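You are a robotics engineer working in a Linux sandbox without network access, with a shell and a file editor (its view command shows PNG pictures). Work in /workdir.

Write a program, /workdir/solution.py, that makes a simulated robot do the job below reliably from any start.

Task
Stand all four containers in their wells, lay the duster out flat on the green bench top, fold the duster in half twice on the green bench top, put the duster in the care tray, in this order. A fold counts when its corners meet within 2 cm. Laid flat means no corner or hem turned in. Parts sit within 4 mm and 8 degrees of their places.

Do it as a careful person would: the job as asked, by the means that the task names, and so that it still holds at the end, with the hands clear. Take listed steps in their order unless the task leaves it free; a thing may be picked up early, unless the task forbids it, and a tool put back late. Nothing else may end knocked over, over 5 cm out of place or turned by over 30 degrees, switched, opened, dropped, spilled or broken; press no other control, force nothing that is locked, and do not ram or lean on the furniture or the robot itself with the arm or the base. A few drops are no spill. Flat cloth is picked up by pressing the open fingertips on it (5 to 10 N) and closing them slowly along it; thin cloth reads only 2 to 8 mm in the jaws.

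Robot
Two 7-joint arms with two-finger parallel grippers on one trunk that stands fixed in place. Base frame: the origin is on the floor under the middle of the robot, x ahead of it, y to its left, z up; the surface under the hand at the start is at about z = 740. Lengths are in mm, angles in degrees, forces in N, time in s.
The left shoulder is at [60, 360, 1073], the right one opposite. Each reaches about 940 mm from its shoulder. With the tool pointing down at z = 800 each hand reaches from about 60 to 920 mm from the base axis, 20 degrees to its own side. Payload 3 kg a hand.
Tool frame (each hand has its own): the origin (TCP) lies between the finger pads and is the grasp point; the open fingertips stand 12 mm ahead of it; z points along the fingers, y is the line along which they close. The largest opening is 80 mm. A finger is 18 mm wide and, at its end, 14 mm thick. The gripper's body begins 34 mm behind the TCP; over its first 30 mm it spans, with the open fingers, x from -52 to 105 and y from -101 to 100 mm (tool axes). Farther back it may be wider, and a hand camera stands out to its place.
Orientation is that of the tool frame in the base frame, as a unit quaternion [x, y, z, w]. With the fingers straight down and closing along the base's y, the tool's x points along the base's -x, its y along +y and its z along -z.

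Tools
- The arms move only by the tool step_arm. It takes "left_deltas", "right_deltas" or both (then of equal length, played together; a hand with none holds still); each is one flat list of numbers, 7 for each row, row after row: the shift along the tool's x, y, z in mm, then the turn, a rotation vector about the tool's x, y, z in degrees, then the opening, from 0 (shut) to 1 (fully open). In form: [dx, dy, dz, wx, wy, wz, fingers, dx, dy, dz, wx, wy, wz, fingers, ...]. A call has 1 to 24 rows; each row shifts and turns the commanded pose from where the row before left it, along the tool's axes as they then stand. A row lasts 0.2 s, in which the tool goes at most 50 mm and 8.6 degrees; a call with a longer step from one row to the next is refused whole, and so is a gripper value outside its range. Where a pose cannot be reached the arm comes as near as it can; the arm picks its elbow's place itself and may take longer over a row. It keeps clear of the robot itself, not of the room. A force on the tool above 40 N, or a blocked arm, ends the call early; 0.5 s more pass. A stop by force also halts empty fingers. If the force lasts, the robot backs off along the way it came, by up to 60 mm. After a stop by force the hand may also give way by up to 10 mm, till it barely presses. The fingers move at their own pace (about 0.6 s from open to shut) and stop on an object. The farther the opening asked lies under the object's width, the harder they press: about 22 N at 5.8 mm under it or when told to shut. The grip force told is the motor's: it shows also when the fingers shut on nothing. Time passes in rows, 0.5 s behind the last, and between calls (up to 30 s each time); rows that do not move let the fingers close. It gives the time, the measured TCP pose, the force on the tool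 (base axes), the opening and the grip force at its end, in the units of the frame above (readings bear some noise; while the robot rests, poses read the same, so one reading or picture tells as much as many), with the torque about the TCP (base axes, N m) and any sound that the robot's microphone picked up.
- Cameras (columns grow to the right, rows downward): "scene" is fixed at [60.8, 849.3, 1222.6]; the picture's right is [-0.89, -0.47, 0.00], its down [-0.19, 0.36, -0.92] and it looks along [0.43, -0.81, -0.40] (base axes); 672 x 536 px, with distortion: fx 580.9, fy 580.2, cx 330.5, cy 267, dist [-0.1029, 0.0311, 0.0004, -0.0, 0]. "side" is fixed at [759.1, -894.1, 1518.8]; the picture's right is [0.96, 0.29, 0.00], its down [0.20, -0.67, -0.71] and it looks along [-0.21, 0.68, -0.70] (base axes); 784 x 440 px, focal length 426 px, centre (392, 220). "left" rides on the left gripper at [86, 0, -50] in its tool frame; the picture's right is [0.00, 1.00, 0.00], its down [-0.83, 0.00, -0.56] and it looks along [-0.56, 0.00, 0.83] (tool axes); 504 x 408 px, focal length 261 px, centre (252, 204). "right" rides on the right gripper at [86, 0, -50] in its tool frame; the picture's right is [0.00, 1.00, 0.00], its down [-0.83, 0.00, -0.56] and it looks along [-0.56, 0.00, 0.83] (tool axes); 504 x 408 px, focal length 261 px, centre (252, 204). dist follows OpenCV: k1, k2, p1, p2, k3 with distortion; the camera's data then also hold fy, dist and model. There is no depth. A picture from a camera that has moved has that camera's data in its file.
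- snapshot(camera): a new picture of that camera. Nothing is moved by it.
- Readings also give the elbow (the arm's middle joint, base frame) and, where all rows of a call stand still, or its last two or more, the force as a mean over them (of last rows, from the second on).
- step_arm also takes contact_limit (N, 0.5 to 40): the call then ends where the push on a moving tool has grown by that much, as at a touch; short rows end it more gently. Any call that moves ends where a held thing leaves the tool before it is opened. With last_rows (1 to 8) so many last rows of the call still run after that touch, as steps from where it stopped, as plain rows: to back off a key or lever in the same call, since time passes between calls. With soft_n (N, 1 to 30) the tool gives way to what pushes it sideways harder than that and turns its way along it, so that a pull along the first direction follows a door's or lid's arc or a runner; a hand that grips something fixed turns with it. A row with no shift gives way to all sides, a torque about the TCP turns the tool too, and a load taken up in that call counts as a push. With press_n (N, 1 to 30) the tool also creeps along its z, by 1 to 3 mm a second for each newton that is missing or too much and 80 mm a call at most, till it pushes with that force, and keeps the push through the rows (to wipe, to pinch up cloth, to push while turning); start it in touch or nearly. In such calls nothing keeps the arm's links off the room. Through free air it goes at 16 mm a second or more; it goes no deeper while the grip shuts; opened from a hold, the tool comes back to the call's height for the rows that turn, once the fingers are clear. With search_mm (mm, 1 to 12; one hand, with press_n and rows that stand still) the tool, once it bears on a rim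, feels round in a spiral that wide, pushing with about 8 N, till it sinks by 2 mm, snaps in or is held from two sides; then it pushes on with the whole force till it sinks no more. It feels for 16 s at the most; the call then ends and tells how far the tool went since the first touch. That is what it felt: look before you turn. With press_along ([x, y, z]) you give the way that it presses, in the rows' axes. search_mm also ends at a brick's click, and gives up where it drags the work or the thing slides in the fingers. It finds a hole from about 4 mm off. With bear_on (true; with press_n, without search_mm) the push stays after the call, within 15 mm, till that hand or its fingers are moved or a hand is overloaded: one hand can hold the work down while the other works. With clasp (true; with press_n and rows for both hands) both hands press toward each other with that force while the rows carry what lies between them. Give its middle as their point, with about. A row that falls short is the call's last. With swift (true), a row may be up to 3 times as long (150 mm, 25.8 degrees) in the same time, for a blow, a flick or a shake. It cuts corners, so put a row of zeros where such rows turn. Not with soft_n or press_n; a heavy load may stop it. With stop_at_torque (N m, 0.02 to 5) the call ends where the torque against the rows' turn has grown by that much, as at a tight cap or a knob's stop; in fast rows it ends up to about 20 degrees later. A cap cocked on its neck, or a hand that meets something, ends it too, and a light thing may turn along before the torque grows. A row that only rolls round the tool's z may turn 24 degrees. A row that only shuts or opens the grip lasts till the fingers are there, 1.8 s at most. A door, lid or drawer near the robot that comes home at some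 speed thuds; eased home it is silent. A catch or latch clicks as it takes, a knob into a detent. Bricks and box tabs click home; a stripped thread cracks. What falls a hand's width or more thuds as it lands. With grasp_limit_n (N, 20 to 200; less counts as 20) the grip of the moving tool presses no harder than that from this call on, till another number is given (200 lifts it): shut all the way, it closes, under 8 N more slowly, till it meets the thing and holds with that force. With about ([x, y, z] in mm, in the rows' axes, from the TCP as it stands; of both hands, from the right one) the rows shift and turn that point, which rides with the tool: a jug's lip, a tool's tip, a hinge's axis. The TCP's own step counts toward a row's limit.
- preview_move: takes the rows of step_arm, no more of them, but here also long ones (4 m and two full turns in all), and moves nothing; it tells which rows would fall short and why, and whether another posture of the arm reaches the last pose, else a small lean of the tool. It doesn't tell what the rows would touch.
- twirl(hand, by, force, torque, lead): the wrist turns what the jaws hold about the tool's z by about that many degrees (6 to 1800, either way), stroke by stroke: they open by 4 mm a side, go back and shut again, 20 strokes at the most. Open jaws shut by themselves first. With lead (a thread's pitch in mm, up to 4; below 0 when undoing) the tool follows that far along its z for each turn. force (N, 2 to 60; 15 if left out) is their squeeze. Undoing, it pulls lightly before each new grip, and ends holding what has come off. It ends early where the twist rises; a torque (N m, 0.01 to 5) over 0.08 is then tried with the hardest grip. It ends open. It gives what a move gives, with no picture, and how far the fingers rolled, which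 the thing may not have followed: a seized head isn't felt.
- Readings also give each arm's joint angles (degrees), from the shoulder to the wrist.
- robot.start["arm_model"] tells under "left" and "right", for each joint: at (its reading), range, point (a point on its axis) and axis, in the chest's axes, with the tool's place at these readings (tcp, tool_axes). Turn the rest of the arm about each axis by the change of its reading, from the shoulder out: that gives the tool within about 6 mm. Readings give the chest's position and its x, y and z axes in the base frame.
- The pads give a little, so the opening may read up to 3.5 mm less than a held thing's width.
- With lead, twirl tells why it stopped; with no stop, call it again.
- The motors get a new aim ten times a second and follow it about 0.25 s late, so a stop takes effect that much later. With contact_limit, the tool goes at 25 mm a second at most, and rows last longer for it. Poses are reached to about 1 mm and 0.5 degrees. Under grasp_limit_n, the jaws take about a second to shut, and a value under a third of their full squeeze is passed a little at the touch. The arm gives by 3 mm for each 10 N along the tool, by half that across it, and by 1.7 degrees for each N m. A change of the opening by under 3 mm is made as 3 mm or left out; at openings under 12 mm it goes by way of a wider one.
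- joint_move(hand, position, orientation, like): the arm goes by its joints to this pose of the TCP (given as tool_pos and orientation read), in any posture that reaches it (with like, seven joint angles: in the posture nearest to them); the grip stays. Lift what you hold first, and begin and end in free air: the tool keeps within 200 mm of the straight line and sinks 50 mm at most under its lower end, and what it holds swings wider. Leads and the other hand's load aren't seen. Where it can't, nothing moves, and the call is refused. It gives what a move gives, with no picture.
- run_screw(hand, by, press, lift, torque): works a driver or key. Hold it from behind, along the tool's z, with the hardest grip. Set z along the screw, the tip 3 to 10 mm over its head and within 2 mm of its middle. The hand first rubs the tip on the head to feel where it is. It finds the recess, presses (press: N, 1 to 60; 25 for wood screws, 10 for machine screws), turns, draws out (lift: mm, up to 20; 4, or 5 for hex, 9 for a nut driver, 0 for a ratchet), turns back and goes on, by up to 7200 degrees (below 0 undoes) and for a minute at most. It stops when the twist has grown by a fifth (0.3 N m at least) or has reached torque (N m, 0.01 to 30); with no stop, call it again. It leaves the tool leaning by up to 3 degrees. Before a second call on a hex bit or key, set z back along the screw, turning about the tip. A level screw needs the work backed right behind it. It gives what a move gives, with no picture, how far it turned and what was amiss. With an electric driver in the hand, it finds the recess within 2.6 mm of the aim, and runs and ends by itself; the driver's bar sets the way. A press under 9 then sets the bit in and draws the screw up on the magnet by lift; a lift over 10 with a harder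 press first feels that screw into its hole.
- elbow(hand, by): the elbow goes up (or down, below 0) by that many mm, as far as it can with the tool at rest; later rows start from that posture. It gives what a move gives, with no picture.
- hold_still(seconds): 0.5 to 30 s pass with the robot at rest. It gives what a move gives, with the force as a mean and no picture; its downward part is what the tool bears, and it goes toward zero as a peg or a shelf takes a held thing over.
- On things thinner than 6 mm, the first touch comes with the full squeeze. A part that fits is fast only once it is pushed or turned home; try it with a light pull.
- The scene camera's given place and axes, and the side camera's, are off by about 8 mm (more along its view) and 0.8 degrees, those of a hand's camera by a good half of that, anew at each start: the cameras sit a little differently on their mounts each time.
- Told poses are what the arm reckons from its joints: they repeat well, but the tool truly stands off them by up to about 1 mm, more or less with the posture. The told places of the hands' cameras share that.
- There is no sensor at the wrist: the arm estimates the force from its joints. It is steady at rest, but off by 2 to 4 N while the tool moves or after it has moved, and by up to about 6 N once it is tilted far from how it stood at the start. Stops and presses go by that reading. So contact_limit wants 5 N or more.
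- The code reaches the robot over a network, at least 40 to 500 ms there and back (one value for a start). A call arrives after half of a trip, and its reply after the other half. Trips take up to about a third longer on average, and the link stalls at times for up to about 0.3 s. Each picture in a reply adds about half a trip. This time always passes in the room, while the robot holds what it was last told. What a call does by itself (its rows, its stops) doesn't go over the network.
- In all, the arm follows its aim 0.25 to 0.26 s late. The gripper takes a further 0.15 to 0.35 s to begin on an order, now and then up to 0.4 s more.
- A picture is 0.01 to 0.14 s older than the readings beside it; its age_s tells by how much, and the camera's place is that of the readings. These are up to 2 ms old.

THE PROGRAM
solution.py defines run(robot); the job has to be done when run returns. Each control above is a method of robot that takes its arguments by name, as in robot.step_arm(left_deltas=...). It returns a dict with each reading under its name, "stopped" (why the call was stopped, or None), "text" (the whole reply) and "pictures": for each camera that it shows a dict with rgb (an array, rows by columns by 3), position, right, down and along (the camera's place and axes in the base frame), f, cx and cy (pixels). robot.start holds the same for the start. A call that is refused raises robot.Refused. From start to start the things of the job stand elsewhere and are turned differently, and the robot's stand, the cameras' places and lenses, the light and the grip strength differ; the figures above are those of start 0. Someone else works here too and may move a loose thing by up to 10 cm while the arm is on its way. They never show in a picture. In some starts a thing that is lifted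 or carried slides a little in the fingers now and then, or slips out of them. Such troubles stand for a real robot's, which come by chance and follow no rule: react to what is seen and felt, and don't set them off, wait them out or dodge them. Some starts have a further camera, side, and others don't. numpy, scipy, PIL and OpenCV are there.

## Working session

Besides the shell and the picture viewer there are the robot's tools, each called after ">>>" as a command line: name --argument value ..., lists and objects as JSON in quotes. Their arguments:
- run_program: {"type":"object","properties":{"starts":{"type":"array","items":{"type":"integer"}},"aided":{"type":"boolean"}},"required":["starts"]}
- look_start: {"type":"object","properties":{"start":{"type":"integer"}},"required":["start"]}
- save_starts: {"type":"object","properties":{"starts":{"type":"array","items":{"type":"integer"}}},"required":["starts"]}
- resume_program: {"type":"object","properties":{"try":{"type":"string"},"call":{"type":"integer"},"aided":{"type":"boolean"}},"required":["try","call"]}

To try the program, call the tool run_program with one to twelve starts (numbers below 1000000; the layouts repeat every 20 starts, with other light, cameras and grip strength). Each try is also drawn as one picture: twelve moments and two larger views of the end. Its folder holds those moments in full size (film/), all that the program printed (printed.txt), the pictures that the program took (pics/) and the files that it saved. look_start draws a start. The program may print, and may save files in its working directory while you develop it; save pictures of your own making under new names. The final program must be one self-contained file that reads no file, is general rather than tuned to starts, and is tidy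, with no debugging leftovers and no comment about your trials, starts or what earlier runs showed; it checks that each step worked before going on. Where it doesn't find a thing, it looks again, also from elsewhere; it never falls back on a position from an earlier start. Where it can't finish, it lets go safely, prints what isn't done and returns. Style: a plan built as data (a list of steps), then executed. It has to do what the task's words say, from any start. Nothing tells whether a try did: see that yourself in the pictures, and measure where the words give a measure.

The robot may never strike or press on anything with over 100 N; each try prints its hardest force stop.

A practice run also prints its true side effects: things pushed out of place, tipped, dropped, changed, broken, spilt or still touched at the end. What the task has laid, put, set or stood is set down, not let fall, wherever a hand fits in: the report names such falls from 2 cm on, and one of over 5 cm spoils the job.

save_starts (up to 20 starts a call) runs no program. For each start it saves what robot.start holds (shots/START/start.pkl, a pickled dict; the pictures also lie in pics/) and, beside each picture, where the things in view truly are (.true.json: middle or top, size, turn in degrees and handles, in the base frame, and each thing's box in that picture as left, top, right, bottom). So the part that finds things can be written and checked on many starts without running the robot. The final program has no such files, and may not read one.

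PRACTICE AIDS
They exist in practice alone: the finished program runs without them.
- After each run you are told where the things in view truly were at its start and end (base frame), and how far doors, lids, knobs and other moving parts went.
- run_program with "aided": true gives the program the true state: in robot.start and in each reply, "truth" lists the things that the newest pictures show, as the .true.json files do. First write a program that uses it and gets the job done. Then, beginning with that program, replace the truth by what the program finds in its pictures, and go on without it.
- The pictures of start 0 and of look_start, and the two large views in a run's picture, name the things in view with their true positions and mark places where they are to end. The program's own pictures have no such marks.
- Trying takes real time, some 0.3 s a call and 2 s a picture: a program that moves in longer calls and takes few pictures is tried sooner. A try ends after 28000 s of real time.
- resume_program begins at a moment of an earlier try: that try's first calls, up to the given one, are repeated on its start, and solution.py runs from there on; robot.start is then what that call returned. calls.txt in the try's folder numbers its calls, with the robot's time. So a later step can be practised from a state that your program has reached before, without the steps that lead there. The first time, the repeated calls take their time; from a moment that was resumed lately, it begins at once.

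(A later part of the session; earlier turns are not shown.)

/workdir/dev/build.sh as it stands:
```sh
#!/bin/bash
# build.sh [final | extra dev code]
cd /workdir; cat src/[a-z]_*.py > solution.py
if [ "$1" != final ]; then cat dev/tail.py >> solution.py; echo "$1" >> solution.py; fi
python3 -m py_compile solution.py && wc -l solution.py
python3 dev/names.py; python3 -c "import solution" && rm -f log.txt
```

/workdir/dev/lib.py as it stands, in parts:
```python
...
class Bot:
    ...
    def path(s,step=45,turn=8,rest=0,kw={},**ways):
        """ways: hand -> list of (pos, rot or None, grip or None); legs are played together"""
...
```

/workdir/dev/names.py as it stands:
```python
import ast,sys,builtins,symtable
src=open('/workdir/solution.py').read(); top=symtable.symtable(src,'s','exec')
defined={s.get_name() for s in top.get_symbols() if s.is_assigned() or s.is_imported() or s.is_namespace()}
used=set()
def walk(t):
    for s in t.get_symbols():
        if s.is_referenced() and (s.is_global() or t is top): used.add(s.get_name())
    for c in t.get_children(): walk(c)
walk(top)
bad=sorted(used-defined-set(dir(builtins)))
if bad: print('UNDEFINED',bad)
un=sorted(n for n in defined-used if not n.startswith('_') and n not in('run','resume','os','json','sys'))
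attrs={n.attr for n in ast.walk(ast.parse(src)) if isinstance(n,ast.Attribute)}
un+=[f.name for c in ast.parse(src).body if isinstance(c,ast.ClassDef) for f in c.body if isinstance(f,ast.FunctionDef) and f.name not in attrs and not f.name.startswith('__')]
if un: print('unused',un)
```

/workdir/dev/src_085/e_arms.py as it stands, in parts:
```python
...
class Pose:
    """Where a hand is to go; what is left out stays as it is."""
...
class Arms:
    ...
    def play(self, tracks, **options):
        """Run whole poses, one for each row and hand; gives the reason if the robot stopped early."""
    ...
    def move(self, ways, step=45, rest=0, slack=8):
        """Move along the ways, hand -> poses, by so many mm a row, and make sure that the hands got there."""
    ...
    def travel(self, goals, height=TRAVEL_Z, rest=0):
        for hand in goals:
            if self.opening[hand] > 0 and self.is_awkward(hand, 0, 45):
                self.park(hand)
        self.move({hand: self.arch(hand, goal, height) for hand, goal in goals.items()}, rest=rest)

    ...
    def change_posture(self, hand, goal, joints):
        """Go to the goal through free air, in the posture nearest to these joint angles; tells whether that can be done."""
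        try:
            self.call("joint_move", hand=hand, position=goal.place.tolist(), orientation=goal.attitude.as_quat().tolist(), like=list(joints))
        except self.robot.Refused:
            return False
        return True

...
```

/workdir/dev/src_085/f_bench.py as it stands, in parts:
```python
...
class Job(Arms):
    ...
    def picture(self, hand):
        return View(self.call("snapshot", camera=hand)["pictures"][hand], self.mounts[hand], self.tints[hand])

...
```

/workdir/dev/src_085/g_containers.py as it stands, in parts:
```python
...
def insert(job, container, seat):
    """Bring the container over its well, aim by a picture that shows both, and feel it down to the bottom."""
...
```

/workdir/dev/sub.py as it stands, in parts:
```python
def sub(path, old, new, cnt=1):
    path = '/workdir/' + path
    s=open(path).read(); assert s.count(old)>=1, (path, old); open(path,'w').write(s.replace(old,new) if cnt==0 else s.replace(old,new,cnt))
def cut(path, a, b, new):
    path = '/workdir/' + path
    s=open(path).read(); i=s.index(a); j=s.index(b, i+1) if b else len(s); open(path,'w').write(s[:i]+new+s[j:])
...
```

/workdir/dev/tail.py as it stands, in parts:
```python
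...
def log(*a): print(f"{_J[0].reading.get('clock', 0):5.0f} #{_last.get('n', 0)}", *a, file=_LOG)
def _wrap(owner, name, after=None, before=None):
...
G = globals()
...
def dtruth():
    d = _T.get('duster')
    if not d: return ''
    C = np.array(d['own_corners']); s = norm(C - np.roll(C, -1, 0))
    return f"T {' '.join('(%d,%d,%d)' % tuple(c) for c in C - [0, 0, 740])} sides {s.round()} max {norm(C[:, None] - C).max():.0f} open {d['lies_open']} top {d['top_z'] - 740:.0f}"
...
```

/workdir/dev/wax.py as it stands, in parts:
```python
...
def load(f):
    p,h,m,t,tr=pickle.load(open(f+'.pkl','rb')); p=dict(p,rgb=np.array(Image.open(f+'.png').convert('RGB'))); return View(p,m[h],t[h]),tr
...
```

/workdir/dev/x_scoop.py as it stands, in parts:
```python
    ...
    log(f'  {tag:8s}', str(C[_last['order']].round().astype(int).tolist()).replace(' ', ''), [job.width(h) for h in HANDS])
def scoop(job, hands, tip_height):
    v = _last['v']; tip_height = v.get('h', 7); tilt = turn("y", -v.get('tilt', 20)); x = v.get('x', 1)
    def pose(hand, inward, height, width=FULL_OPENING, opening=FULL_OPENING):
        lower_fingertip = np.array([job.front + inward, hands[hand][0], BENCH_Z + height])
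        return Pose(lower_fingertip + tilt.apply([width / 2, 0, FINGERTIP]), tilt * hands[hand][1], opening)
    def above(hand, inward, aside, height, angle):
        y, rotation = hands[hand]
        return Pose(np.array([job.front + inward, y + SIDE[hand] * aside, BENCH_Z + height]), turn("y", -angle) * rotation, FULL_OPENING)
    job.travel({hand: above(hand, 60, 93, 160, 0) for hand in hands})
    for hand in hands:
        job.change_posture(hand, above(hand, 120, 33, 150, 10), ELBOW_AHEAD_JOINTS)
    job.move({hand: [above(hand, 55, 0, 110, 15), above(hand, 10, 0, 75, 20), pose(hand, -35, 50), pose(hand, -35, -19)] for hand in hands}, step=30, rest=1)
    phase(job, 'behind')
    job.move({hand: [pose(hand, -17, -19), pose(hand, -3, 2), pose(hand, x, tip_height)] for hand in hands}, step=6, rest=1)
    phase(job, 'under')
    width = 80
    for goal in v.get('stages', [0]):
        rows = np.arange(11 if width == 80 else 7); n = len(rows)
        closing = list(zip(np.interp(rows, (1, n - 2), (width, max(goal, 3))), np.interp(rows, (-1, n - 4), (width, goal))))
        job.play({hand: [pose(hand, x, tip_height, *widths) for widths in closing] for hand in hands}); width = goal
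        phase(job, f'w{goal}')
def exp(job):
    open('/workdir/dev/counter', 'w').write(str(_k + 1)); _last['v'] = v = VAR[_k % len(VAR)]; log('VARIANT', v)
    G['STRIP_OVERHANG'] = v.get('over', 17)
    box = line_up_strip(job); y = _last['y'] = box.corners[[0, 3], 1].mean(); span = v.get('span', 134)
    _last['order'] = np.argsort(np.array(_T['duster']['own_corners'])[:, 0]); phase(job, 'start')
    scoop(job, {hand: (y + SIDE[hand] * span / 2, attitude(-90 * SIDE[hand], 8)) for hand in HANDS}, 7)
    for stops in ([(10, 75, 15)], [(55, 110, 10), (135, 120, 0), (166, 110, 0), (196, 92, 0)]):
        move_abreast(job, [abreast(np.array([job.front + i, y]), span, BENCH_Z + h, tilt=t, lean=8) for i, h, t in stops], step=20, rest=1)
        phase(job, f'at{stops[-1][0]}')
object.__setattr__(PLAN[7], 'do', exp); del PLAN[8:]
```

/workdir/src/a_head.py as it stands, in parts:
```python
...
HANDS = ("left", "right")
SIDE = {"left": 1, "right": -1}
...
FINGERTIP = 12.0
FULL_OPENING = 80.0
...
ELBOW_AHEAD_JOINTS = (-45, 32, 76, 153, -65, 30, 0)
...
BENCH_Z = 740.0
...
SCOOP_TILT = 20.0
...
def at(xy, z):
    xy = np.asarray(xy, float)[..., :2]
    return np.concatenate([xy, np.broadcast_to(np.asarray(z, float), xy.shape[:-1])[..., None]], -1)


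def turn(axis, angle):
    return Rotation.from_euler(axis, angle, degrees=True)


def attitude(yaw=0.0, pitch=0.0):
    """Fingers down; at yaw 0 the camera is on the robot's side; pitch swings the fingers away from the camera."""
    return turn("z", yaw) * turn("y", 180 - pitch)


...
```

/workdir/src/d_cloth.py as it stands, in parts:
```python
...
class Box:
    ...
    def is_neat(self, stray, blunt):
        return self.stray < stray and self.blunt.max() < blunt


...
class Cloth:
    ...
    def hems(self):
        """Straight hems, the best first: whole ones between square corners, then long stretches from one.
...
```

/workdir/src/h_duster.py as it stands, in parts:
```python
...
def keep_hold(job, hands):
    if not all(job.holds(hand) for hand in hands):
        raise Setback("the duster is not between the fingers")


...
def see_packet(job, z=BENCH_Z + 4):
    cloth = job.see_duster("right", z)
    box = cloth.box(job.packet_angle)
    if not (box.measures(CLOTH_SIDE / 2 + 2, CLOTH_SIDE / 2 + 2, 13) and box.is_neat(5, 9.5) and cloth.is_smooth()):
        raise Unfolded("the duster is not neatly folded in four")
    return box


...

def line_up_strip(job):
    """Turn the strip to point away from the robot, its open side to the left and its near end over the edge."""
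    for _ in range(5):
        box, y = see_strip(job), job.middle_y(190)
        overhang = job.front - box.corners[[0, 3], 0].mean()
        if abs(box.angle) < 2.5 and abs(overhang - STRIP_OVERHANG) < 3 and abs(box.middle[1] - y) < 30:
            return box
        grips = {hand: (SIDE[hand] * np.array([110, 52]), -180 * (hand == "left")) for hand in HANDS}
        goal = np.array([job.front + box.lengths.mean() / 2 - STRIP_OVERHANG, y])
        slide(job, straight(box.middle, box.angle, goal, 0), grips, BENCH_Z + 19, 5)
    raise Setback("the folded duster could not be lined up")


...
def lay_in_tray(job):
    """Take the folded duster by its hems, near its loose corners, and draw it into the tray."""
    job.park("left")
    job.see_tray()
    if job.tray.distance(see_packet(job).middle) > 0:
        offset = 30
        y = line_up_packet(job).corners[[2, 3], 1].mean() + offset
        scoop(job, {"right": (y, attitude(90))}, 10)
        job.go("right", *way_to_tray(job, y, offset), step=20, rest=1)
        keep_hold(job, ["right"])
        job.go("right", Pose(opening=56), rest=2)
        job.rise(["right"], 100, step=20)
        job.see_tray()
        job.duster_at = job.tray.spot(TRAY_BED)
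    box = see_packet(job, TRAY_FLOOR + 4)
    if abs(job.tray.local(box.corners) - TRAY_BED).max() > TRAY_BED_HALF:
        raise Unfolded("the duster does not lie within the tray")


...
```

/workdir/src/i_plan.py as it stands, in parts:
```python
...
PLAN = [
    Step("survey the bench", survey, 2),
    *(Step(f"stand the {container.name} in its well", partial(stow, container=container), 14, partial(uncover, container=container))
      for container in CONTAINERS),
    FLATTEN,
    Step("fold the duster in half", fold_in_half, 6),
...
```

```bash
cd /workdir; cat dev/x_res.py; cat dev/f3.py; python3 dev/f3.py 091; cat dev/tail.py | head -120
```

```text
def resume_by_clock(table):
    global run
    inner = run
    def run(robot):
        G['_T0'] = time.time()
        resume(*table[min(table, key=lambda t: abs(t - robot.start['clock']))]); inner(robot)
exec(open('/workdir/dev/wax.py').read().split('def unwrap')[0])
np.set_printoptions(precision=0,suppress=True,linewidth=200)
rows=[]
def cl(d,n):
    c=Cloth.__new__(Cloth); c.outline=pickle.load(open(f'{d}/o{n:02d}.pkl','rb')); return c
for r in sys.argv[1:]:
  for d in sorted(glob.glob(f'/workdir/runs/{r}_start*'),key=lambda d:int(d.split('start')[-1])):
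    try: t=open(d+'/log.txt').read()
    except FileNotFoundError: continue
    xe=float(re.search(r'survey front ([\d.]+)',t)[1]); strip=None
    for m in re.finditer(r'cloth (\d+) (see_strip|see_packet|fold_again) .* L (\[.*?\]) W (\[.*?\]) ang ([-\d.]+) stray ([\d.inf]+) blunt ([\d.inf]+) hems \d+ near (\[.*?\]) T (\(.*\)) sides',t):
        C=np.array([[int(v) for v in c.split(',')] for c in re.findall(r'\((.*?)\)',m[9])])
        if m[2]=='see_strip': strip=C; sn=int(m[1])
        elif m[2]=='fold_again': held=C
        elif strip is not None:
            o=np.argsort(strip[:,0]); top,bot=o[:2],o[2:]
            try: box=cl(d,sn).box(0)
            except FileNotFoundError: continue
            far={'left':box.corners[2],'right':box.corners[1]}; seen={'left':cl(d,sn+1),'right':cl(d,sn+2)}
            co={h:c.farthest(c.outline@[1,SIDE[h]]-1000*(c.outline[:,0]<xe+226)) for h,c in seen.items()}
            drag=[far[h][0]-co[h][0] for h in HANDS]; over=xe-box.corners[[3,0],0]
            off=C[top].mean(0)-C[bot].mean(0); sp=norm(C[:,None]-C).max(); bias=0 if r>='085' else -3
            ang=heading(co['left']-co['right'])-90
            print(d[14:].replace('_start',':'),'drag',np.array(drag),'over',over,'ang %.0f -> %s'%(ang,m[5]),'L',m[3],'top-bot',off+[bias,0,0],'x',C[[*bot,*top],0]-C[bot,0].max(),'spread %.0f'%sp)
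            if sp<40: rows.append([*drag,*over,off[0]+bias,ang,float(m[5])])
            strip=None
R=np.array(rows); np.set_printoptions(precision=2)
for cols in ([0],[0,1],[0,2],[0,1,2,3]):
    X=np.c_[R[:,cols],np.ones(len(R))]; w=np.linalg.lstsq(X,R[:,4],rcond=None)[0]; print(cols,w,'sd',(X@w-R[:,4]).std(),'max',abs(X@w-R[:,4]).max(),'raw sd',R[:,4].std())
091:80 drag [20. 15.] over [15. 17.] ang 3 -> -1.0 L [153.7 165.5] top-bot [-6. -6. 12.] x [ -4   0 -18   2] spread 28
091:81 drag [13.  8.] over [17. 18.] ang 3 -> -0.3 L [156.7 163.7] top-bot [ 3. -2.  2.] x [-2  0  0  4] spread 6
091:82 drag [18.  7.] over [20. 14.] ang 3 -> 4.6 L [155.2 160.9] top-bot [-6. -1.  8.] x [ -7   0  -4 -15] spread 18
091:83 drag [12. 11.] over [20. 14.] ang 1 -> 7.8 L [157.6 162.3] top-bot [14. -2.  3.] x [-3  0 10 14] spread 17
091:84 drag [13. 10.] over [20. 16.] ang 2 -> -0.2 L [155.9 162.4] top-bot [-2. -2.  4.] x [ 0 -1  1 -6] spread 10
091:85 drag [10. 20.] over [18. 15.] ang -4 -> -5.0 L [156.5 160.8] top-bot [0. 1. 3.] x [-6  0 -7  1] spread 8
091:86 drag [5. 7.] over [16. 17.] ang -0 -> -0.5 L [157.2 162.9] top-bot [ 1. -2.  3.] x [-2  0 -2  2] spread 6
091:87 drag [17. 10.] over [17. 13.] ang 2 -> 2.5 L [156.4 162.2] top-bot [ 0. -4.  8.] x [-4  0 -5  1] spread 10
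091:88 drag [1. 5.] over [17. 14.] ang -1 -> -0.6 L [157.6 161.2] top-bot [-10.   2.   4.] x [ -4   0 -12 -11] spread 12
091:89 drag [12.  1.] over [23. 17.] ang 4 -> 3.2 L [156.1 167.9] top-bot [2. 6. 6.] x [-10   0   7 -14] spread 21
091:90 drag [4. 4.] over [16. 16.] ang -0 -> -0.6 L [157.7 161.2] top-bot [-9. -0.  3.] x [ -3   0 -11 -10] spread 11
091:91 drag [21. 12.] over [16. 18.] ang 3 -> 2.0 L [152.9 166.7] top-bot [-4. -2.  3.] x [  0  -3   5 -17] spread 22
[0] [ 0.1  -2.66] sd 5.993353191342801 max 15.046336584076625 raw sd 6.020797289396148
[0, 1] [ 0.05  0.16 -3.52] sd 5.954698929747121 max 14.793003011237417 raw sd 6.020797289396148
[0, 2] [  0.07   1.19 -23.73] sd 5.411287670052216 max 12.320249840491037 raw sd 6.020797289396148
[0, 1, 2, 3] [ -0.14   0.59   1.83   0.61 -47.76] sd 4.951536310811562 max 10.747667448482126 raw sd 6.020797289396148


# ================================================================ DEV TAIL
import os, json, time, traceback, pickle, sys
from PIL import Image
np.set_printoptions(precision=1, suppress=True, linewidth=220)
_LOG = open("log.txt", "a", buffering=1); _J = [None]; _T = {}; _T0 = time.time(); _last = {}
FULL = {'wax stick': 'wax stick', 'grease tub': 'grease tub', 'polish pot': 'metal polish pot', 'oil bottle': 'light oil bottle'}
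def log(*a): print(f"{_J[0].reading.get('clock', 0):5.0f} #{_last.get('n', 0)}", *a, file=_LOG)
def _wrap(owner, name, after=None, before=None):
    f = owner[name] if isinstance(owner, dict) else getattr(owner, name)
    def g(*a, **k):
        if before: before(*a, **k)
        r = f(*a, **k)
        if after:
            try: after(r, *a, **k)
            except Exception as e: log("logerr", name, repr(e))
        return r
    owner.__setitem__(name, g) if isinstance(owner, dict) else setattr(owner, name, g)
G = globals()
def _call(r, job, tool, **k):
    _last['n'] = _last.get('n', 0) + 1
    for t in r.get('truth') or []: _T[t['name'] + ('_top' if 'top' in t else '')] = t
    if r.get('stopped') and 'as much as was asked' not in r['stopped']: log('  STOP', r['stopped'][:110], job.place('left'), job.place('right'))
    if tool == 'snapshot':
        p = dict(r['pictures'][k['camera']]); Image.fromarray(p.pop('rgb')).save(f"s{_last['n']:03d}.png")
        pickle.dump((p, k['camera'], job.mounts, job.tints, r.get('truth')), open(f"s{_last['n']:03d}.pkl", 'wb'))
    if tool in ('joint_move', 'elbow'): log('  ', tool, k['hand'], r[k['hand'] + '_joint angles'], job.place(k['hand']))
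    if 'out of reach' in r.get('text', ''): log('  REACH', [l[:170] for l in r['text'].split('\n') if 'out of reach' in l], *[f"{job.place(h).round()} q {np.round(job.reading[h + '_joint angles']).astype(int)}" for h in HANDS])
    if r.get('sound'): log('  sound', r['sound'])
    if time.time() - _T0 > LIMIT: raise KeyboardInterrupt
_wrap(Arms, 'call', _call)
_wrap(Job, '__init__', lambda r, job, robot: _J.__setitem__(0, job))
def dtruth():
    d = _T.get('duster')
    if not d: return ''
    C = np.array(d['own_corners']); s = norm(C - np.roll(C, -1, 0))
    return f"T {' '.join('(%d,%d,%d)' % tuple(c) for c in C - [0, 0, 740])} sides {s.round()} max {norm(C[:, None] - C).max():.0f} open {d['lies_open']} top {d['top_z'] - 740:.0f}"
_n = [0]
def plan_picture(view, cloth, tag):
    c = (cloth.outline.min(0) + cloth.outline.max(0)) / 2
    X, Y = np.meshgrid(c[0] + np.arange(220, -220, -1.), c[1] + np.arange(220, -220, -1.), indexing='ij')
    uv = view.project(at(np.stack([X, Y], -1), 742)).astype(np.float32)
    im = cv2.remap(view.rgb, uv[..., 0] - .5, uv[..., 1] - .5, cv2.INTER_LINEAR).clip(0, 255).astype(np.uint8)
    px = lambda q: (int(round(c[1] + 220 - q[1])), int(round(c[0] + 220 - q[0])))
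    for k in cloth.corners(): cv2.circle(im, px(cloth.outline[k]), 6, (0, 0, 255), 1)
    if 'duster' in _T:
        for i, q in enumerate(_T['duster']['own_corners']): cv2.circle(im, px(q), 2, (255, 0, 0), -1)
    _n[0] += 1; cv2.putText(im, f"{_n[0]} {tag} t{_J[0].reading['clock']:.0f}", (4, 434), 0, .6, (255, 255, 255), 1)
    Image.fromarray(im).save(f"d{_n[0]:02d}.png")
def _cloth(r, cloth, view, z=742):
    tag = [f.name for f in traceback.extract_stack() if f.name not in ('g', '_cloth', '__init__', 'see_duster')][-1]
    plan_picture(view, cloth, tag); b = cloth.box(0)
    pickle.dump(cloth.outline, open(f"o{_n[0]:02d}.pkl", "wb"))
    log(f"cloth {_n[0]} {tag} whole {int(cloth.whole)} area {cloth.area / 316 ** 2:.2f} L {b.lengths} W {b.widths} ang {b.angle:.1f} stray {b.stray:.1f} blunt {b.blunt.max():.1f} hems {len(cloth.hems())} near {b.corners[[0, 3], 0] - _J[0].front}", dtruth())
_wrap(Cloth, '__init__', _cloth)
def _survey(job):
    log('survey front %.1f end %.1f wall %.1f' % (job.front, job.end, job.wall), 'tray', job.tray.middle, round(job.tray.angle, 2), 'T', _T.get('care tray', {}).get('centre'), 'mounts', *[m.round(2).tolist() for m in job.mounts.values()])
def _sight(r, job, view, c):
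    t = _T.get(FULL[c.name], {})
    if r: log(f"  sight {c.name} {r.foot} {'' if r.stands else 'LYING %.0f' % heading(r.axis)} {r.match:.2f} T {t.get('centre')} {t.get('tilt') or ''}")
    else: log('  sight', c.name, 'none', t.get('centre'))
_wrap(G, 'sight', _sight)
_wrap(G, 'pick_up', lambda r, job, g, c, s: log('  picked w', job.width(g.hand)), lambda job, g, c, s: log('pick', c.name, g.hand, g.pose.place, 'yaw %.0f' % yaw_of(g.hand, g.pose.attitude), 'lean %.0f' % np.degrees(np.arccos(min(1,-g.pose.attitude.apply(UP)[2]))), g.stands, 'merit %.0f' % g.merit))
_wrap(G, 'set_down', lambda r, job, h, c, p: log('  set down', p.place, 'yaw %.0f' % yaw_of(h, p.attitude)))
def _held(r, job, view, c, seat):
    t = _T.get(FULL[c.name], {})
    log('  held seat', seat, 'foot-tcp', r - job.place('right'), 'mid', r + UP * c.height / 2, 'T', t.get('centre'), t.get('tilt'), 'well', job.well(c), 'lift %.1f' % job.tray.lift, 'share %.2f' % _last['share'])
_wrap(G, 'held_foot', _held)
_wrap(G, 'fit_tray', lambda r, *a: _last.__setitem__('share', r[1]))
_wrap(Arms, 'touch', lambda r, job, h, s, f=6: log('  touch', r, job.place(h), job.reading[h + '_contact_force']))
_wrap(G, 'stands_in_well', lambda r, job, v, c: log('  in well', c.name, r, _T.get(FULL[c.name], {}).get('centre'), _T.get(FULL[c.name], {}).get('tilt'), 'tray', _T.get('care tray', {}).get('centre')))
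_wrap(G, 'pinch', lambda r, job, s: log('  pinched', [job.width(h) for h in s]), lambda job, s: log('pinch', {h: (q.round().tolist(), round(heading(r))) for h, (q, r) in s.items()}))
_wrap(G, 'lay', None, lambda job, way, span, *a: log('lay', way, 'span %.0f' % span, rel((job.place('left') + job.place('right')) / 2)))
def rel(p):
    d = _T.get('duster'); return str((np.array(d['own_corners']) - p).round().astype(int).tolist()).replace(' ', '') if d else None
_wrap(G, 'see_hanging', lambda r, job, h: log('hang', h, 'L %.0f' % (job.place(h) - lowest(r))[2], 'tip', lowest(r) - job.place(h), 'wid', [np.ptp(layer(r, lowest(r)[2] + k), axis=0)[:2].astype(int).tolist() for k in (60, 70, 80)], rel(job.place(h))))
_wrap(G, 'take_in_air', lambda r, job, h, spot: log('  air', h, r, job.width(h), rel(spot), 'q', np.round(job.reading[h + '_joint angles']).astype(int)))
_wrap(G, 'scoop', lambda r, job, hs, t: log('  scooped', [job.width(h) for h in hs]))
_wrap(G, 'slide', None, lambda job, c, *r: log('slide', c[0], '->', c[-1]))
_wrap(G, 'silhouette', lambda r, job, h: log('  sil yaw %.0f' % yaw_of(h, job.pose(h).attitude), [int(np.ptp(layer(r, lowest(r)[2] + k)[:, 0])) for k in (30, 50, 75)], rel(job.place(h))))
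_print = print
def print(*a, **k):
    if k: return _print(*a, **k)
    log('==', *a)
    if a[0].startswith('done'): _last['done'] = a[0][6:40]
    else:
        _last['sb'] = _last.get('sb', 0) + 1
        if _last['sb'] >= MAXSB: raise KeyboardInterrupt
def _state(job):
    with open('state.pkl', 'ab') as f: pickle.dump((_last['n'], {k: getattr(job, k) for k in ('mounts', 'tints', 'front', 'end', 'wall', 'duster_at', 'packet_angle')}, (job.tray.middle, job.tray.angle), len(job.stowed)), f)
for _i, _s in enumerate(PLAN):
    def _do(job, f=_s.do, i=_i):
        f(job)
        if i == 0: _survey(job)
        _state(job)
    object.__setattr__(_s, 'do', _do)
def resume(folder, done):
    """begin after so many finished steps of that try"""
    with open(f'/workdir/runs/{folder}/state.pkl', 'rb') as f: st = [pickle.load(f) for _ in range(done)][-1]
    def setup(r, job, robot):
        vars(job).update(st[1]); job.tray = Tray(*st[2]); job.stowed = list(CONTAINERS[:st[3]]); _last['n'] = st[0]
    _wrap(Job, '__init__', setup)
    done_first = [True]
    for s in PLAN[:done]:
        def skip(job, f=s.do, k=[0]):
            k[0] += 1
            if k[0] > 1: f(job)
        object.__setattr__(s, 'do', skip)
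_run = run
def run(robot):
    try: _run(robot)
    except KeyboardInterrupt: _print('TIME')
    except Exception: log(traceback.format_exc()); _print(traceback.format_exc()[-100:])
    _print(f"last done: {_last.get('done')}; setbacks {_last.get('sb', 0)}; end {_J[0].reading['clock']:.0f}s real {time.time() - _T0:.0f}s cpu {time.process_time():.0f}")
LIMIT = 3000; MAXSB = 8
_move = Arms.move
def _mv(job, ways, *a, **k):
    try: _move(job, ways, *a, **k)
    except Setback as e:
```

```bash
cd /workdir; grep -n "OVERHANG\|SCOOP_TILT\|ELBOW_AHEAD" src/a_head.py; cp -r src dev/src_101; cat > /tmp/e.py <<'EOF'
import sys; sys.path.insert(0,'/workdir/dev')
from sub import *
cut(H,'def scoop(job, hands, tip_height):','def line_up_strip(job):','''def scoop(job, hands, tip_height):
    """Take hems that overhang the bench's edge, with one finger under them; hands: hand -> (spot at the edge, upright attitude)."""
    tilt = turn("y", -SCOOP_TILT)

    def pose(hand, inward, height, width=FULL_OPENING, opening=FULL_OPENING):
        spot, rotation = hands[hand]
        lower_fingertip = at(spot + [inward, 0], BENCH_Z + height)
        return Pose(lower_fingertip + tilt.apply([width / 2, 0, FINGERTIP]), tilt * rotation, opening)

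    def above(hand, inward, aside, height, angle):
        spot, rotation = hands[hand]
        return Pose(at(spot + [inward, SIDE[hand] * aside], BENCH_Z + height), turn("y", -angle) * rotation, FULL_OPENING)

    def narrow(goal):
        """Close the fingers while the lower one stays put; they lag two rows behind their orders."""
        width = min(job.width(hand) for hand in hands)
        rows = np.arange(7 + int(width > 40) * 4)
        closing = list(zip(np.interp(rows, (1, rows[-2]), (width, max(goal, 3))), np.interp(rows, (-1, rows[-4]), (width, goal))))
        return job.play({hand: [pose(hand, -3, tip_height, *widths) for widths in closing] for hand in hands})

    job.travel({hand: above(hand, 60, 93, 160, 0) for hand in hands})
    for hand in hands:
        job.change_posture(hand, above(hand, 120, 33, 150, 10), ELBOW_AHEAD_JOINTS)
    job.move({hand: [above(hand, 55, 0, 110, 15), above(hand, 10, 0, 75, 20), pose(hand, -35, 50), pose(hand, -35, -19)]
              for hand in hands}, step=30, rest=1)
    job.move({hand: [pose(hand, -17, -19), pose(hand, -3, 2), pose(hand, -3, tip_height)] for hand in hands}, step=6, rest=1)
    for goal in (24, 14, 0):                # in one go, the upper finger would push the top layer along
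        for _ in range(3):
            if not narrow(goal):
                break
    keep_hold(job, hands)


''')
sub(H,'''    scoop(job, {hand: (y + SIDE[hand] * span / 2, attitude(-90 * SIDE[hand], 8)) for hand in HANDS}, 7)
''','''    ends = {"left": near_left[0], "right": near_right[0]}
    scoop(job, {hand: (np.array([min(ends[hand] + SCOOP_DEPTH, job.front + 2), y + SIDE[hand] * span / 2]), attitude(-90 * SIDE[hand], 8))
                for hand in HANDS}, 7)
''')
sub(H,'''scoop(job, {"right": (y, attitude(90))}, 10)''','''scoop(job, {"right": (np.array([job.front + 2, y]), attitude(90))}, 10)''')
sub(H,'box.is_neat(5, 9.5)','box.is_neat(5, 11)')
EOF
python3 /tmp/e.py; sed -n 1,200p src/a_head.py | grep -n "STRIP_OV" 
```

```text
30:ELBOW_AHEAD_JOINTS = (-45, 32, 76, 153, -65, 30, 0)
47:SCOOP_TILT = 20.0
48:STRIP_OVERHANG = 17.0
49:PACKET_OVERHANG = 20.0
48:STRIP_OVERHANG = 17.0
```

```bash
cd /workdir; sed -i 's/^STRIP_OVERHANG = 17.0$/SCOOP_DEPTH = 15.0\nSTRIP_OVERHANG = 17.0/' src/a_head.py; sed -n 40,55p src/a_head.py; grep -n "Step(" src/i_plan.py; tail -25 dev/tail.py; tail -12 runs/101_start91/solution.py | head -3; grep -n "resume_by_clock" runs/101_start91/solution.py
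```

```text
FOOT = 28.0                                     # so much of a held container shows below the fingers
SURVEY_VIEWS = ((150, 1160, 0), (40, 1000, 0), (190, 1000, 90), (60, 1160, 125), (300, 1160, -75), (40, 1000, -75))
CLOTH_SIDE = 316.0
SHARP_CORNER = 8.0                              # a corner that is blunter than this is turned in
PINCH_OPENING = 64.0
HANGING_Z = 1350.0
HANGS_FROM_CORNER = 335.0                       # the duster hangs this long only from a single corner
SCOOP_TILT = 20.0
SCOOP_DEPTH = 15.0
STRIP_OVERHANG = 17.0
PACKET_OVERHANG = 20.0
PATIENCE = 3000.0                               # seconds after which a duster that will not lie flat is given up

# The tray in its own frame: x runs from the open bed to the block with the wells.
TRAY_HALF = np.array([150.0, 120.0])
TRAY_CORNERS = TRAY_HALF * [[1, 1], [1, -1], [-1, -1], [-1, 1]]
13:FLATTEN = Step("lay the duster flat", flatten, 30)
15:    Step("survey the bench", survey, 2),
16:    *(Step(f"stand the {container.name} in its well", partial(stow, container=container), 14, partial(uncover, container=container))
19:    Step("fold the duster in half", fold_in_half, 6),
20:    Step("fold the duster in half again", fold_again, 6),
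21:    Step("put the duster in the tray", lay_in_tray, 5),
22:    Step("check the wells and take the hands away", withdraw, 1),
        object.__setattr__(s, 'do', skip)
_run = run
def run(robot):
    try: _run(robot)
    except KeyboardInterrupt: _print('TIME')
    except Exception: log(traceback.format_exc()); _print(traceback.format_exc()[-100:])
    _print(f"last done: {_last.get('done')}; setbacks {_last.get('sb', 0)}; end {_J[0].reading['clock']:.0f}s real {time.time() - _T0:.0f}s cpu {time.process_time():.0f}")
LIMIT = 3000; MAXSB = 8
_move = Arms.move
def _mv(job, ways, *a, **k):
    try: _move(job, ways, *a, **k)
    except Setback as e:
        if 'short' in str(e): log('  SHORT', job.reading['text'][:900].replace('\n', ' | '))
        raise
Arms.move = _mv
def load_state(job, folder, done):
    with open(f'/workdir/runs/{folder}/state.pkl', 'rb') as f: st = [pickle.load(f) for _ in range(done)][-1]
    vars(job).update(st[1]); job.tray = Tray(*st[2]); job.stowed = list(CONTAINERS[:st[3]])
def st(job, tag=''):
    log(tag, *[f"{h[0]} {job.place(h).round(1)} F {job.reading[h + '_contact_force']} w {job.width(h)} q {np.round(job.reading[h + '_joint angles']).astype(int)}" for h in HANDS])
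def _tr(c):
    t = _T.get(FULL[c.name], {}); return f"T {t.get('centre')} tilt {t.get('tilt')}"
_wrap(G, 'inspect', lambda r, job, c, s: log(f"  inspect {c.name} mid {r.middle(c)} axis {r.axis.round(2).tolist()} m {r.match:.2f}", _tr(c)))
_wrap(G, 'find_again', lambda r, v, c, s: log(f"  again {c.name} mid {r.middle(c)} m {r.match:.2f} was {s.match:.2f}", _tr(c)))
_wrap(G, 'draw_clear', lambda r, job, c, s: log('  drawn clear', job.place('right'), job.place('left')))
        phase(job, f'w{goal}')
def exp(job):
    open('/workdir/dev/counter', 'w').write(str(_k + 1)); _last['v'] = v = VAR[_k % len(VAR)]; log('VARIANT', v)
2073:def resume_by_clock(table):
2114:resume_by_clock({692: ('091_start91', 7), 905: ('091_start80', 7)}); LIMIT=420; MAXSB=1
```

```bash
cd /workdir; cat > dev/x_fold.py <<'EOF'
VAR = json.load(open('/workdir/dev/variants.json')); _k = int(open('/workdir/dev/counter').read()); _v = VAR[_k % len(VAR)]
def _begin(*a):
    if not _last.get('begun'):
        _last['begun'] = 1; open('/workdir/dev/counter', 'w').write(str(_k + 1)); log('VARIANT', _v); G.update(_v.get('G', {}))
        if not _v.get('tray'): PLAN[8].__dict__['do'] = PLAN[9].__dict__['do'] = lambda job: None
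_wrap(G, 'line_up_strip', None, _begin)
def _grip(r, job, hs, t):
    job.picture(list(hs)[0]); log('  grip', [(s - [job.front, 0]).round(1).tolist() for s, _ in hs.values()], [job.width(h) for h in hs], dtruth())
_wrap(G, 'scoop', _grip)
EOF
echo '[{"tray":1}, {"G":{"STRIP_OVERHANG":21}}, {"G":{"STRIP_OVERHANG":12}}, {"G":{"STRIP_OVERHANG":19},"tray":1}]' > dev/variants.json; echo 0 > dev/counter
dev/build.sh "$(cat dev/x_res.py dev/x_fold.py)
resume_by_clock({692: ('091_start91', 7), 905: ('091_start80', 7)}); LIMIT=500; MAXSB=1"
cat > dev/fo.sh <<'EOF'
for d in $(ls -d /workdir/runs/* | tail -$1); do grep -E "VARIANT|grip|see_packet|setback|Error|STOP" $d/log.txt | sed 's/^ *[0-9]* #[0-9]* //; s/whole 1 area [0-9.]* //; s/hems.*near/near/; s/sides \[.*\] //; s/ open.*//' | cut -c1-220; done
EOF
```

```text
2098 solution.py
unused ['load_state', 'st']
```

>>> resume_program --try "091_start91" --call 355 --aided true

```text
start 91: the program ran to its end; ended at 830 s after 59 calls; force stops 0; side effects: none; picture: runs/102_start91/film.png
truly, at the start (base frame, mm): light oil bottle middle [458.0, 221.0, 790.0], turned 30.0 degrees; metal polish pot middle [669.0, 98.0, 766.0], turned 154.0 degrees; grease tub middle [362.0, 103.0, 770.0], turned 163.0 degrees; wax stick middle [516.0, 335.0, 771.0], turned 111.0 degrees; duster middle [474.0, -82.0, 761.0], its own corners [[478.0, -98.0, 741.0], [426.0, 14.0, 745.0], [416.0, -124.0, 751.0], [545.0, -225.0, 741.0]], 27% lying open; green bench top top [510.0, -85.0, 740.0], turned 90.0 degrees; care tray top [404.0, -400.0, 748.0], turned 90.0 degrees; light switch rocker middle [784.0, 200.0, 1193.0], turned to 7.0 degrees (shut -7.0, open 7.0); care tray middle [435.0, -400.0, 754.0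], turned -90.0 degrees; door lever middle [822.0, 561.0, 1021.0], turned to -0.0 degrees (shut 0.0, open 40.0)
truly, at the end (base frame, mm): light oil bottle middle [548.0, -316.0, 798.0], turned 43.0 degrees; metal polish pot middle [549.0, -377.0, 774.0], turned -131.0 degrees; grease tub middle [549.0, -440.0, 778.0], turned -122.0 degrees; wax stick middle [549.0, -491.0, 779.0], turned -129.0 degrees; duster middle [383.0, -398.0, 751.0], its own corners [[328.0, -476.0, 761.0], [318.0, -476.0, 749.0], [316.0, -478.0, 751.0], [317.0, -481.0, 752.0]], 27% lying open; green bench top top [510.0, -85.0, 740.0], turned 90.0 degrees; care tray top [402.0, -400.0, 748.0], turned 90.0 degrees; care tray middle [433.0, -401.0, 754.0], turned -90.0 degrees; door lever middle [822.0, 561.0, 1021.0], turned to -0.0 degrees (shut 0.0, open 40.0)
truly, parts that move: light switch rocker turns from -7 (shut) to 7 (open) degrees: 7 at the start, 7 to 7 on the way, 7 at the end; door lever turns from 0 (shut) to 40 (open) degrees: -0 at the start, -0 to -0 on the way, -0 at the end
last done: check the wells and take the hands; setbacks 0; end 830s real 175s cpu 5
```

>>> resume_program --try "091_start91" --call 355 --aided true

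```text
start 91: the program ran to its end; ended at 737 s after 17 calls; force stops 0; side effects: none; picture: runs/103_start91/film.png
truly, at the start (base frame, mm): light oil bottle middle [458.0, 221.0, 790.0], turned 30.0 degrees; metal polish pot middle [669.0, 98.0, 766.0], turned 154.0 degrees; grease tub middle [362.0, 103.0, 770.0], turned 163.0 degrees; wax stick middle [516.0, 335.0, 771.0], turned 111.0 degrees; duster middle [474.0, -82.0, 761.0], its own corners [[478.0, -98.0, 741.0], [426.0, 14.0, 745.0], [416.0, -124.0, 751.0], [545.0, -225.0, 741.0]], 27% lying open; green bench top top [510.0, -85.0, 740.0], turned 90.0 degrees; care tray top [404.0, -400.0, 748.0], turned 90.0 degrees; light switch rocker middle [784.0, 200.0, 1193.0], turned to 7.0 degrees (shut -7.0, open 7.0); care tray middle [435.0, -400.0, 754.0], turned -90.0 degrees; door lever middle [822.0, 561.0, 1021.0], turned to -0.0 degrees (shut 0.0, open 40.0)
truly, at the end (base frame, mm): light oil bottle middle [548.0, -316.0, 798.0], turned 43.0 degrees; metal polish pot middle [549.0, -377.0, 774.0], turned -131.0 degrees; grease tub middle [549.0, -440.0, 778.0], turned -122.0 degrees; wax stick middle [549.0, -491.0, 779.0], turned -129.0 degrees; duster middle [377.0, 5.0, 741.0], its own corners [[227.0, 76.0, 728.0], [535.0, 77.0, 742.0], [535.0, 77.0, 744.0], [221.0, 78.0, 733.0]], 51% lying open; green bench top top [510.0, -85.0, 740.0], turned 90.0 degrees; care tray top [402.0, -400.0, 748.0], turned 90.0 degrees; light switch rocker middle [784.0, 200.0, 1193.0], turned to 7.0 degrees (shut -7.0, open 7.0); door lever middle [822.0, 561.0, 1021.0], turned to -0.0 degrees (shut 0.0, open 40.0)
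truly, parts that move: light switch rocker turns from -7 (shut) to 7 (open) degrees: 7 at the start, 7 to 7 on the way, 7 at the end; door lever turns from 0 (shut) to 40 (open) degrees: -0 at the start, -0 to -0 on the way, -0 at the end
TIME
last done: fold the duster in half; setbacks 1; end 737s real 54s cpu 2
```

>>> resume_program --try "091_start91" --call 355 --aided true

```text
start 91: the program ran to its end; ended at 773 s after 32 calls; force stops 0; side effects: none; picture: runs/104_start91/film.png
truly, at the start (base frame, mm): light oil bottle middle [458.0, 221.0, 790.0], turned 30.0 degrees; metal polish pot middle [669.0, 98.0, 766.0], turned 154.0 degrees; grease tub middle [362.0, 103.0, 770.0], turned 163.0 degrees; wax stick middle [516.0, 335.0, 771.0], turned 111.0 degrees; duster middle [474.0, -82.0, 761.0], its own corners [[478.0, -98.0, 741.0], [426.0, 14.0, 745.0], [416.0, -124.0, 751.0], [545.0, -225.0, 741.0]], 27% lying open; green bench top top [510.0, -85.0, 740.0], turned 90.0 degrees; care tray top [404.0, -400.0, 748.0], turned 90.0 degrees; light switch rocker middle [784.0, 200.0, 1193.0], turned to 7.0 degrees (shut -7.0, open 7.0); care tray middle [435.0, -400.0, 754.0], turned -90.0 degrees; door lever middle [822.0, 561.0, 1021.0], turned to -0.0 degrees (shut 0.0, open 40.0)
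truly, at the end (base frame, mm): light oil bottle middle [548.0, -316.0, 798.0], turned 43.0 degrees; metal polish pot middle [549.0, -377.0, 774.0], turned -131.0 degrees; grease tub middle [549.0, -440.0, 778.0], turned -122.0 degrees; wax stick middle [549.0, -491.0, 779.0], turned -129.0 degrees; duster middle [456.0, 12.0, 744.0], its own corners [[524.0, 77.0, 746.0], [539.0, 77.0, 741.0], [539.0, 77.0, 743.0], [540.0, 78.0, 744.0]], 27% lying open; green bench top top [510.0, -85.0, 740.0], turned 90.0 degrees; care tray top [402.0, -400.0, 748.0], turned 90.0 degrees; light switch rocker middle [784.0, 200.0, 1193.0], turned to 7.0 degrees (shut -7.0, open 7.0); door lever middle [822.0, 561.0, 1021.0], turned to -0.0 degrees (shut 0.0, open 40.0)
truly, parts that move: light switch rocker turns from -7 (shut) to 7 (open) degrees: 7 at the start, 7 to 7 on the way, 7 at the end; door lever turns from 0 (shut) to 40 (open) degrees: -0 at the start, -0 to -0 on the way, -0 at the end
last done: check the wells and take the hands; setbacks 0; end 773s real 94s cpu 3
```

>>> resume_program --try "091_start91" --call 355 --aided true

```text
start 91: the program ran to its end; ended at 830 s after 59 calls; force stops 0; side effects: none; picture: runs/105_start91/film.png
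truly, at the start (base frame, mm): light oil bottle middle [458.0, 221.0, 790.0], turned 30.0 degrees; metal polish pot middle [669.0, 98.0, 766.0], turned 154.0 degrees; grease tub middle [362.0, 103.0, 770.0], turned 163.0 degrees; wax stick middle [516.0, 335.0, 771.0], turned 111.0 degrees; duster middle [474.0, -82.0, 761.0], its own corners [[478.0, -98.0, 741.0], [426.0, 14.0, 745.0], [416.0, -124.0, 751.0], [545.0, -225.0, 741.0]], 27% lying open; green bench top top [510.0, -85.0, 740.0], turned 90.0 degrees; care tray top [404.0, -400.0, 748.0], turned 90.0 degrees; light switch rocker middle [784.0, 200.0, 1193.0], turned to 7.0 degrees (shut -7.0, open 7.0); care tray middle [435.0, -400.0, 754.0], turned -90.0 degrees; door lever middle [822.0, 561.0, 1021.0], turned to -0.0 degrees (shut 0.0, open 40.0)
truly, at the end (base frame, mm): light oil bottle middle [548.0, -316.0, 798.0], turned 43.0 degrees; metal polish pot middle [549.0, -377.0, 774.0], turned -131.0 degrees; grease tub middle [549.0, -440.0, 778.0], turned -122.0 degrees; wax stick middle [549.0, -491.0, 779.0], turned -129.0 degrees; duster middle [384.0, -397.0, 751.0], its own corners [[329.0, -477.0, 754.0], [320.0, -474.0, 749.0], [317.0, -477.0, 751.0], [316.0, -479.0, 752.0]], 27% lying open; green bench top top [510.0, -85.0, 740.0], turned 90.0 degrees; care tray top [402.0, -400.0, 748.0], turned 90.0 degrees; care tray middle [433.0, -401.0, 754.0], turned -90.0 degrees; door lever middle [822.0, 561.0, 1021.0], turned to -0.0 degrees (shut 0.0, open 40.0)
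truly, parts that move: light switch rocker turns from -7 (shut) to 7 (open) degrees: 7 at the start, 7 to 7 on the way, 7 at the end; door lever turns from 0 (shut) to 40 (open) degrees: -0 at the start, -0 to -0 on the way, -0 at the end
last done: check the wells and take the hands; setbacks 0; end 830s real 166s cpu 4
```

```bash
cd /workdir; bash dev/fo.sh 4; python3 dev/f3.py 102 103 104 105 | head -4
```

```text
VARIANT {'tray': 1}
  grip [[-1.9, 65.5], [-1.9, -68.5]] [2.4, 2.6] T (232,72,16) (530,80,1) (530,80,3) (230,73,24) max 301
cloth 4 see_packet L [155.1 160.6] W [160.  160.2] ang -3.9 stray 1.4 blunt 2.2 near [128.8 136.2] T (522,77,7) (535,78,1) (535,78,3) (535,79,4) max 14
cloth 5 see_packet L [155.3 160.7] W [159.9 160.2] ang -3.9 stray 1.4 blunt 2.5 near [128.7 136.1] T (522,77,7) (535,78,1) (535,78,3) (535,79,4) max 14
cloth 6 see_packet L [155.2 160.7] W [160.2 160. ] ang -3.9 stray 1.5 blunt 2.6 near [129.3 136.5] T (522,77,7) (535,78,1) (535,78,3) (535,79,4) max 14
cloth 7 see_packet L [160.7 160.2] W [160.8 156.2] ang -0.7 stray 2.2 blunt 3.2 near [-21.  -17.4] T (226,170,6) (225,183,-1) (225,183,1) (223,182,2) max 15
  grip [[2.0, 132.6]] [4.4] T (246,171,28) (225,180,14) (228,182,17) (228,181,23) max 27
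cloth 8 see_packet L [158.1 156.9] W [161.9 159.4] ang 5.5 stray 1.3 blunt 4.0 near [75.4 59.4] T (328,-476,21) (318,-476,9) (316,-478,11) (317,-481,12) max 16
VARIANT {'G': {'STRIP_OVERHANG': 21}}
== setback in 'fold the duster in half again': the duster is not neatly folded in half
VARIANT {'G': {'STRIP_OVERHANG': 12}}
  grip [[2.0, 67.8], [-0.0, -66.2]] [2.4, 2.6] T (236,75,17) (540,79,1) (539,79,3) (234,76,25) max 307
cloth 5 see_packet L [156.  161.3] W [159.7 160.2] ang -6.1 stray 1.2 blunt 2.4 near [127.  140.5] T (524,77,6) (539,77,1) (539,77,3) (540,78,4) max 16
VARIANT {'G': {'STRIP_OVERHANG': 19}, 'tray': 1}
  grip [[-1.0, 65.4], [-2.2, -68.6]] [2.4, 2.6] T (233,72,17) (532,75,2) (532,76,3) (231,74,24) max 302
cloth 4 see_packet L [156.1 163. ] W [160.2 159.5] ang -6.1 stray 1.2 blunt 2.9 near [125.9 139. ] T (524,71,6) (536,72,1) (537,72,3) (539,72,4) max 15
cloth 5 see_packet L [156.2 162.9] W [160.  159.8] ang -6.1 stray 1.2 blunt 2.7 near [125.9 138.9] T (524,71,6) (536,72,1) (537,72,3) (539,72,4) max 15
cloth 6 see_packet L [156.2 163. ] W [160.3 159.7] ang -6.1 stray 1.4 blunt 2.7 near [125.8 138.8] T (524,71,6) (536,72,1) (537,72,3) (539,72,4) max 15
cloth 7 see_packet L [161.5 159.3] W [163.6 156.6] ang -0.9 stray 2.3 blunt 4.2 near [-21.9 -17.1] T (225,166,5) (224,179,-2) (223,180,0) (223,181,1) max 16
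  grip [[2.0, 131.0]] [4.2] T (238,168,27) (224,177,14) (227,179,18) (227,180,22) max 21
cloth 8 see_packet L [159.5 156.5] W [160.6 159.4] ang 4.7 stray 0.9 blunt 3.7 near [73.6 61.8] T (329,-477,14) (320,-474,9) (317,-477,11) (316,-479,12) max 13Traceback (most recent call last):
  File "/workdir/dev/f3.py", line 10, in <module>
    xe=float(re.search(r'survey front ([\d.]+)',t)[1]); strip=None
             ~~~~~~~~~~~~~~~~~~~~~~~~~~~~~~~~~~~~~^^^
TypeError: 'NoneType' object is not subscriptable
```

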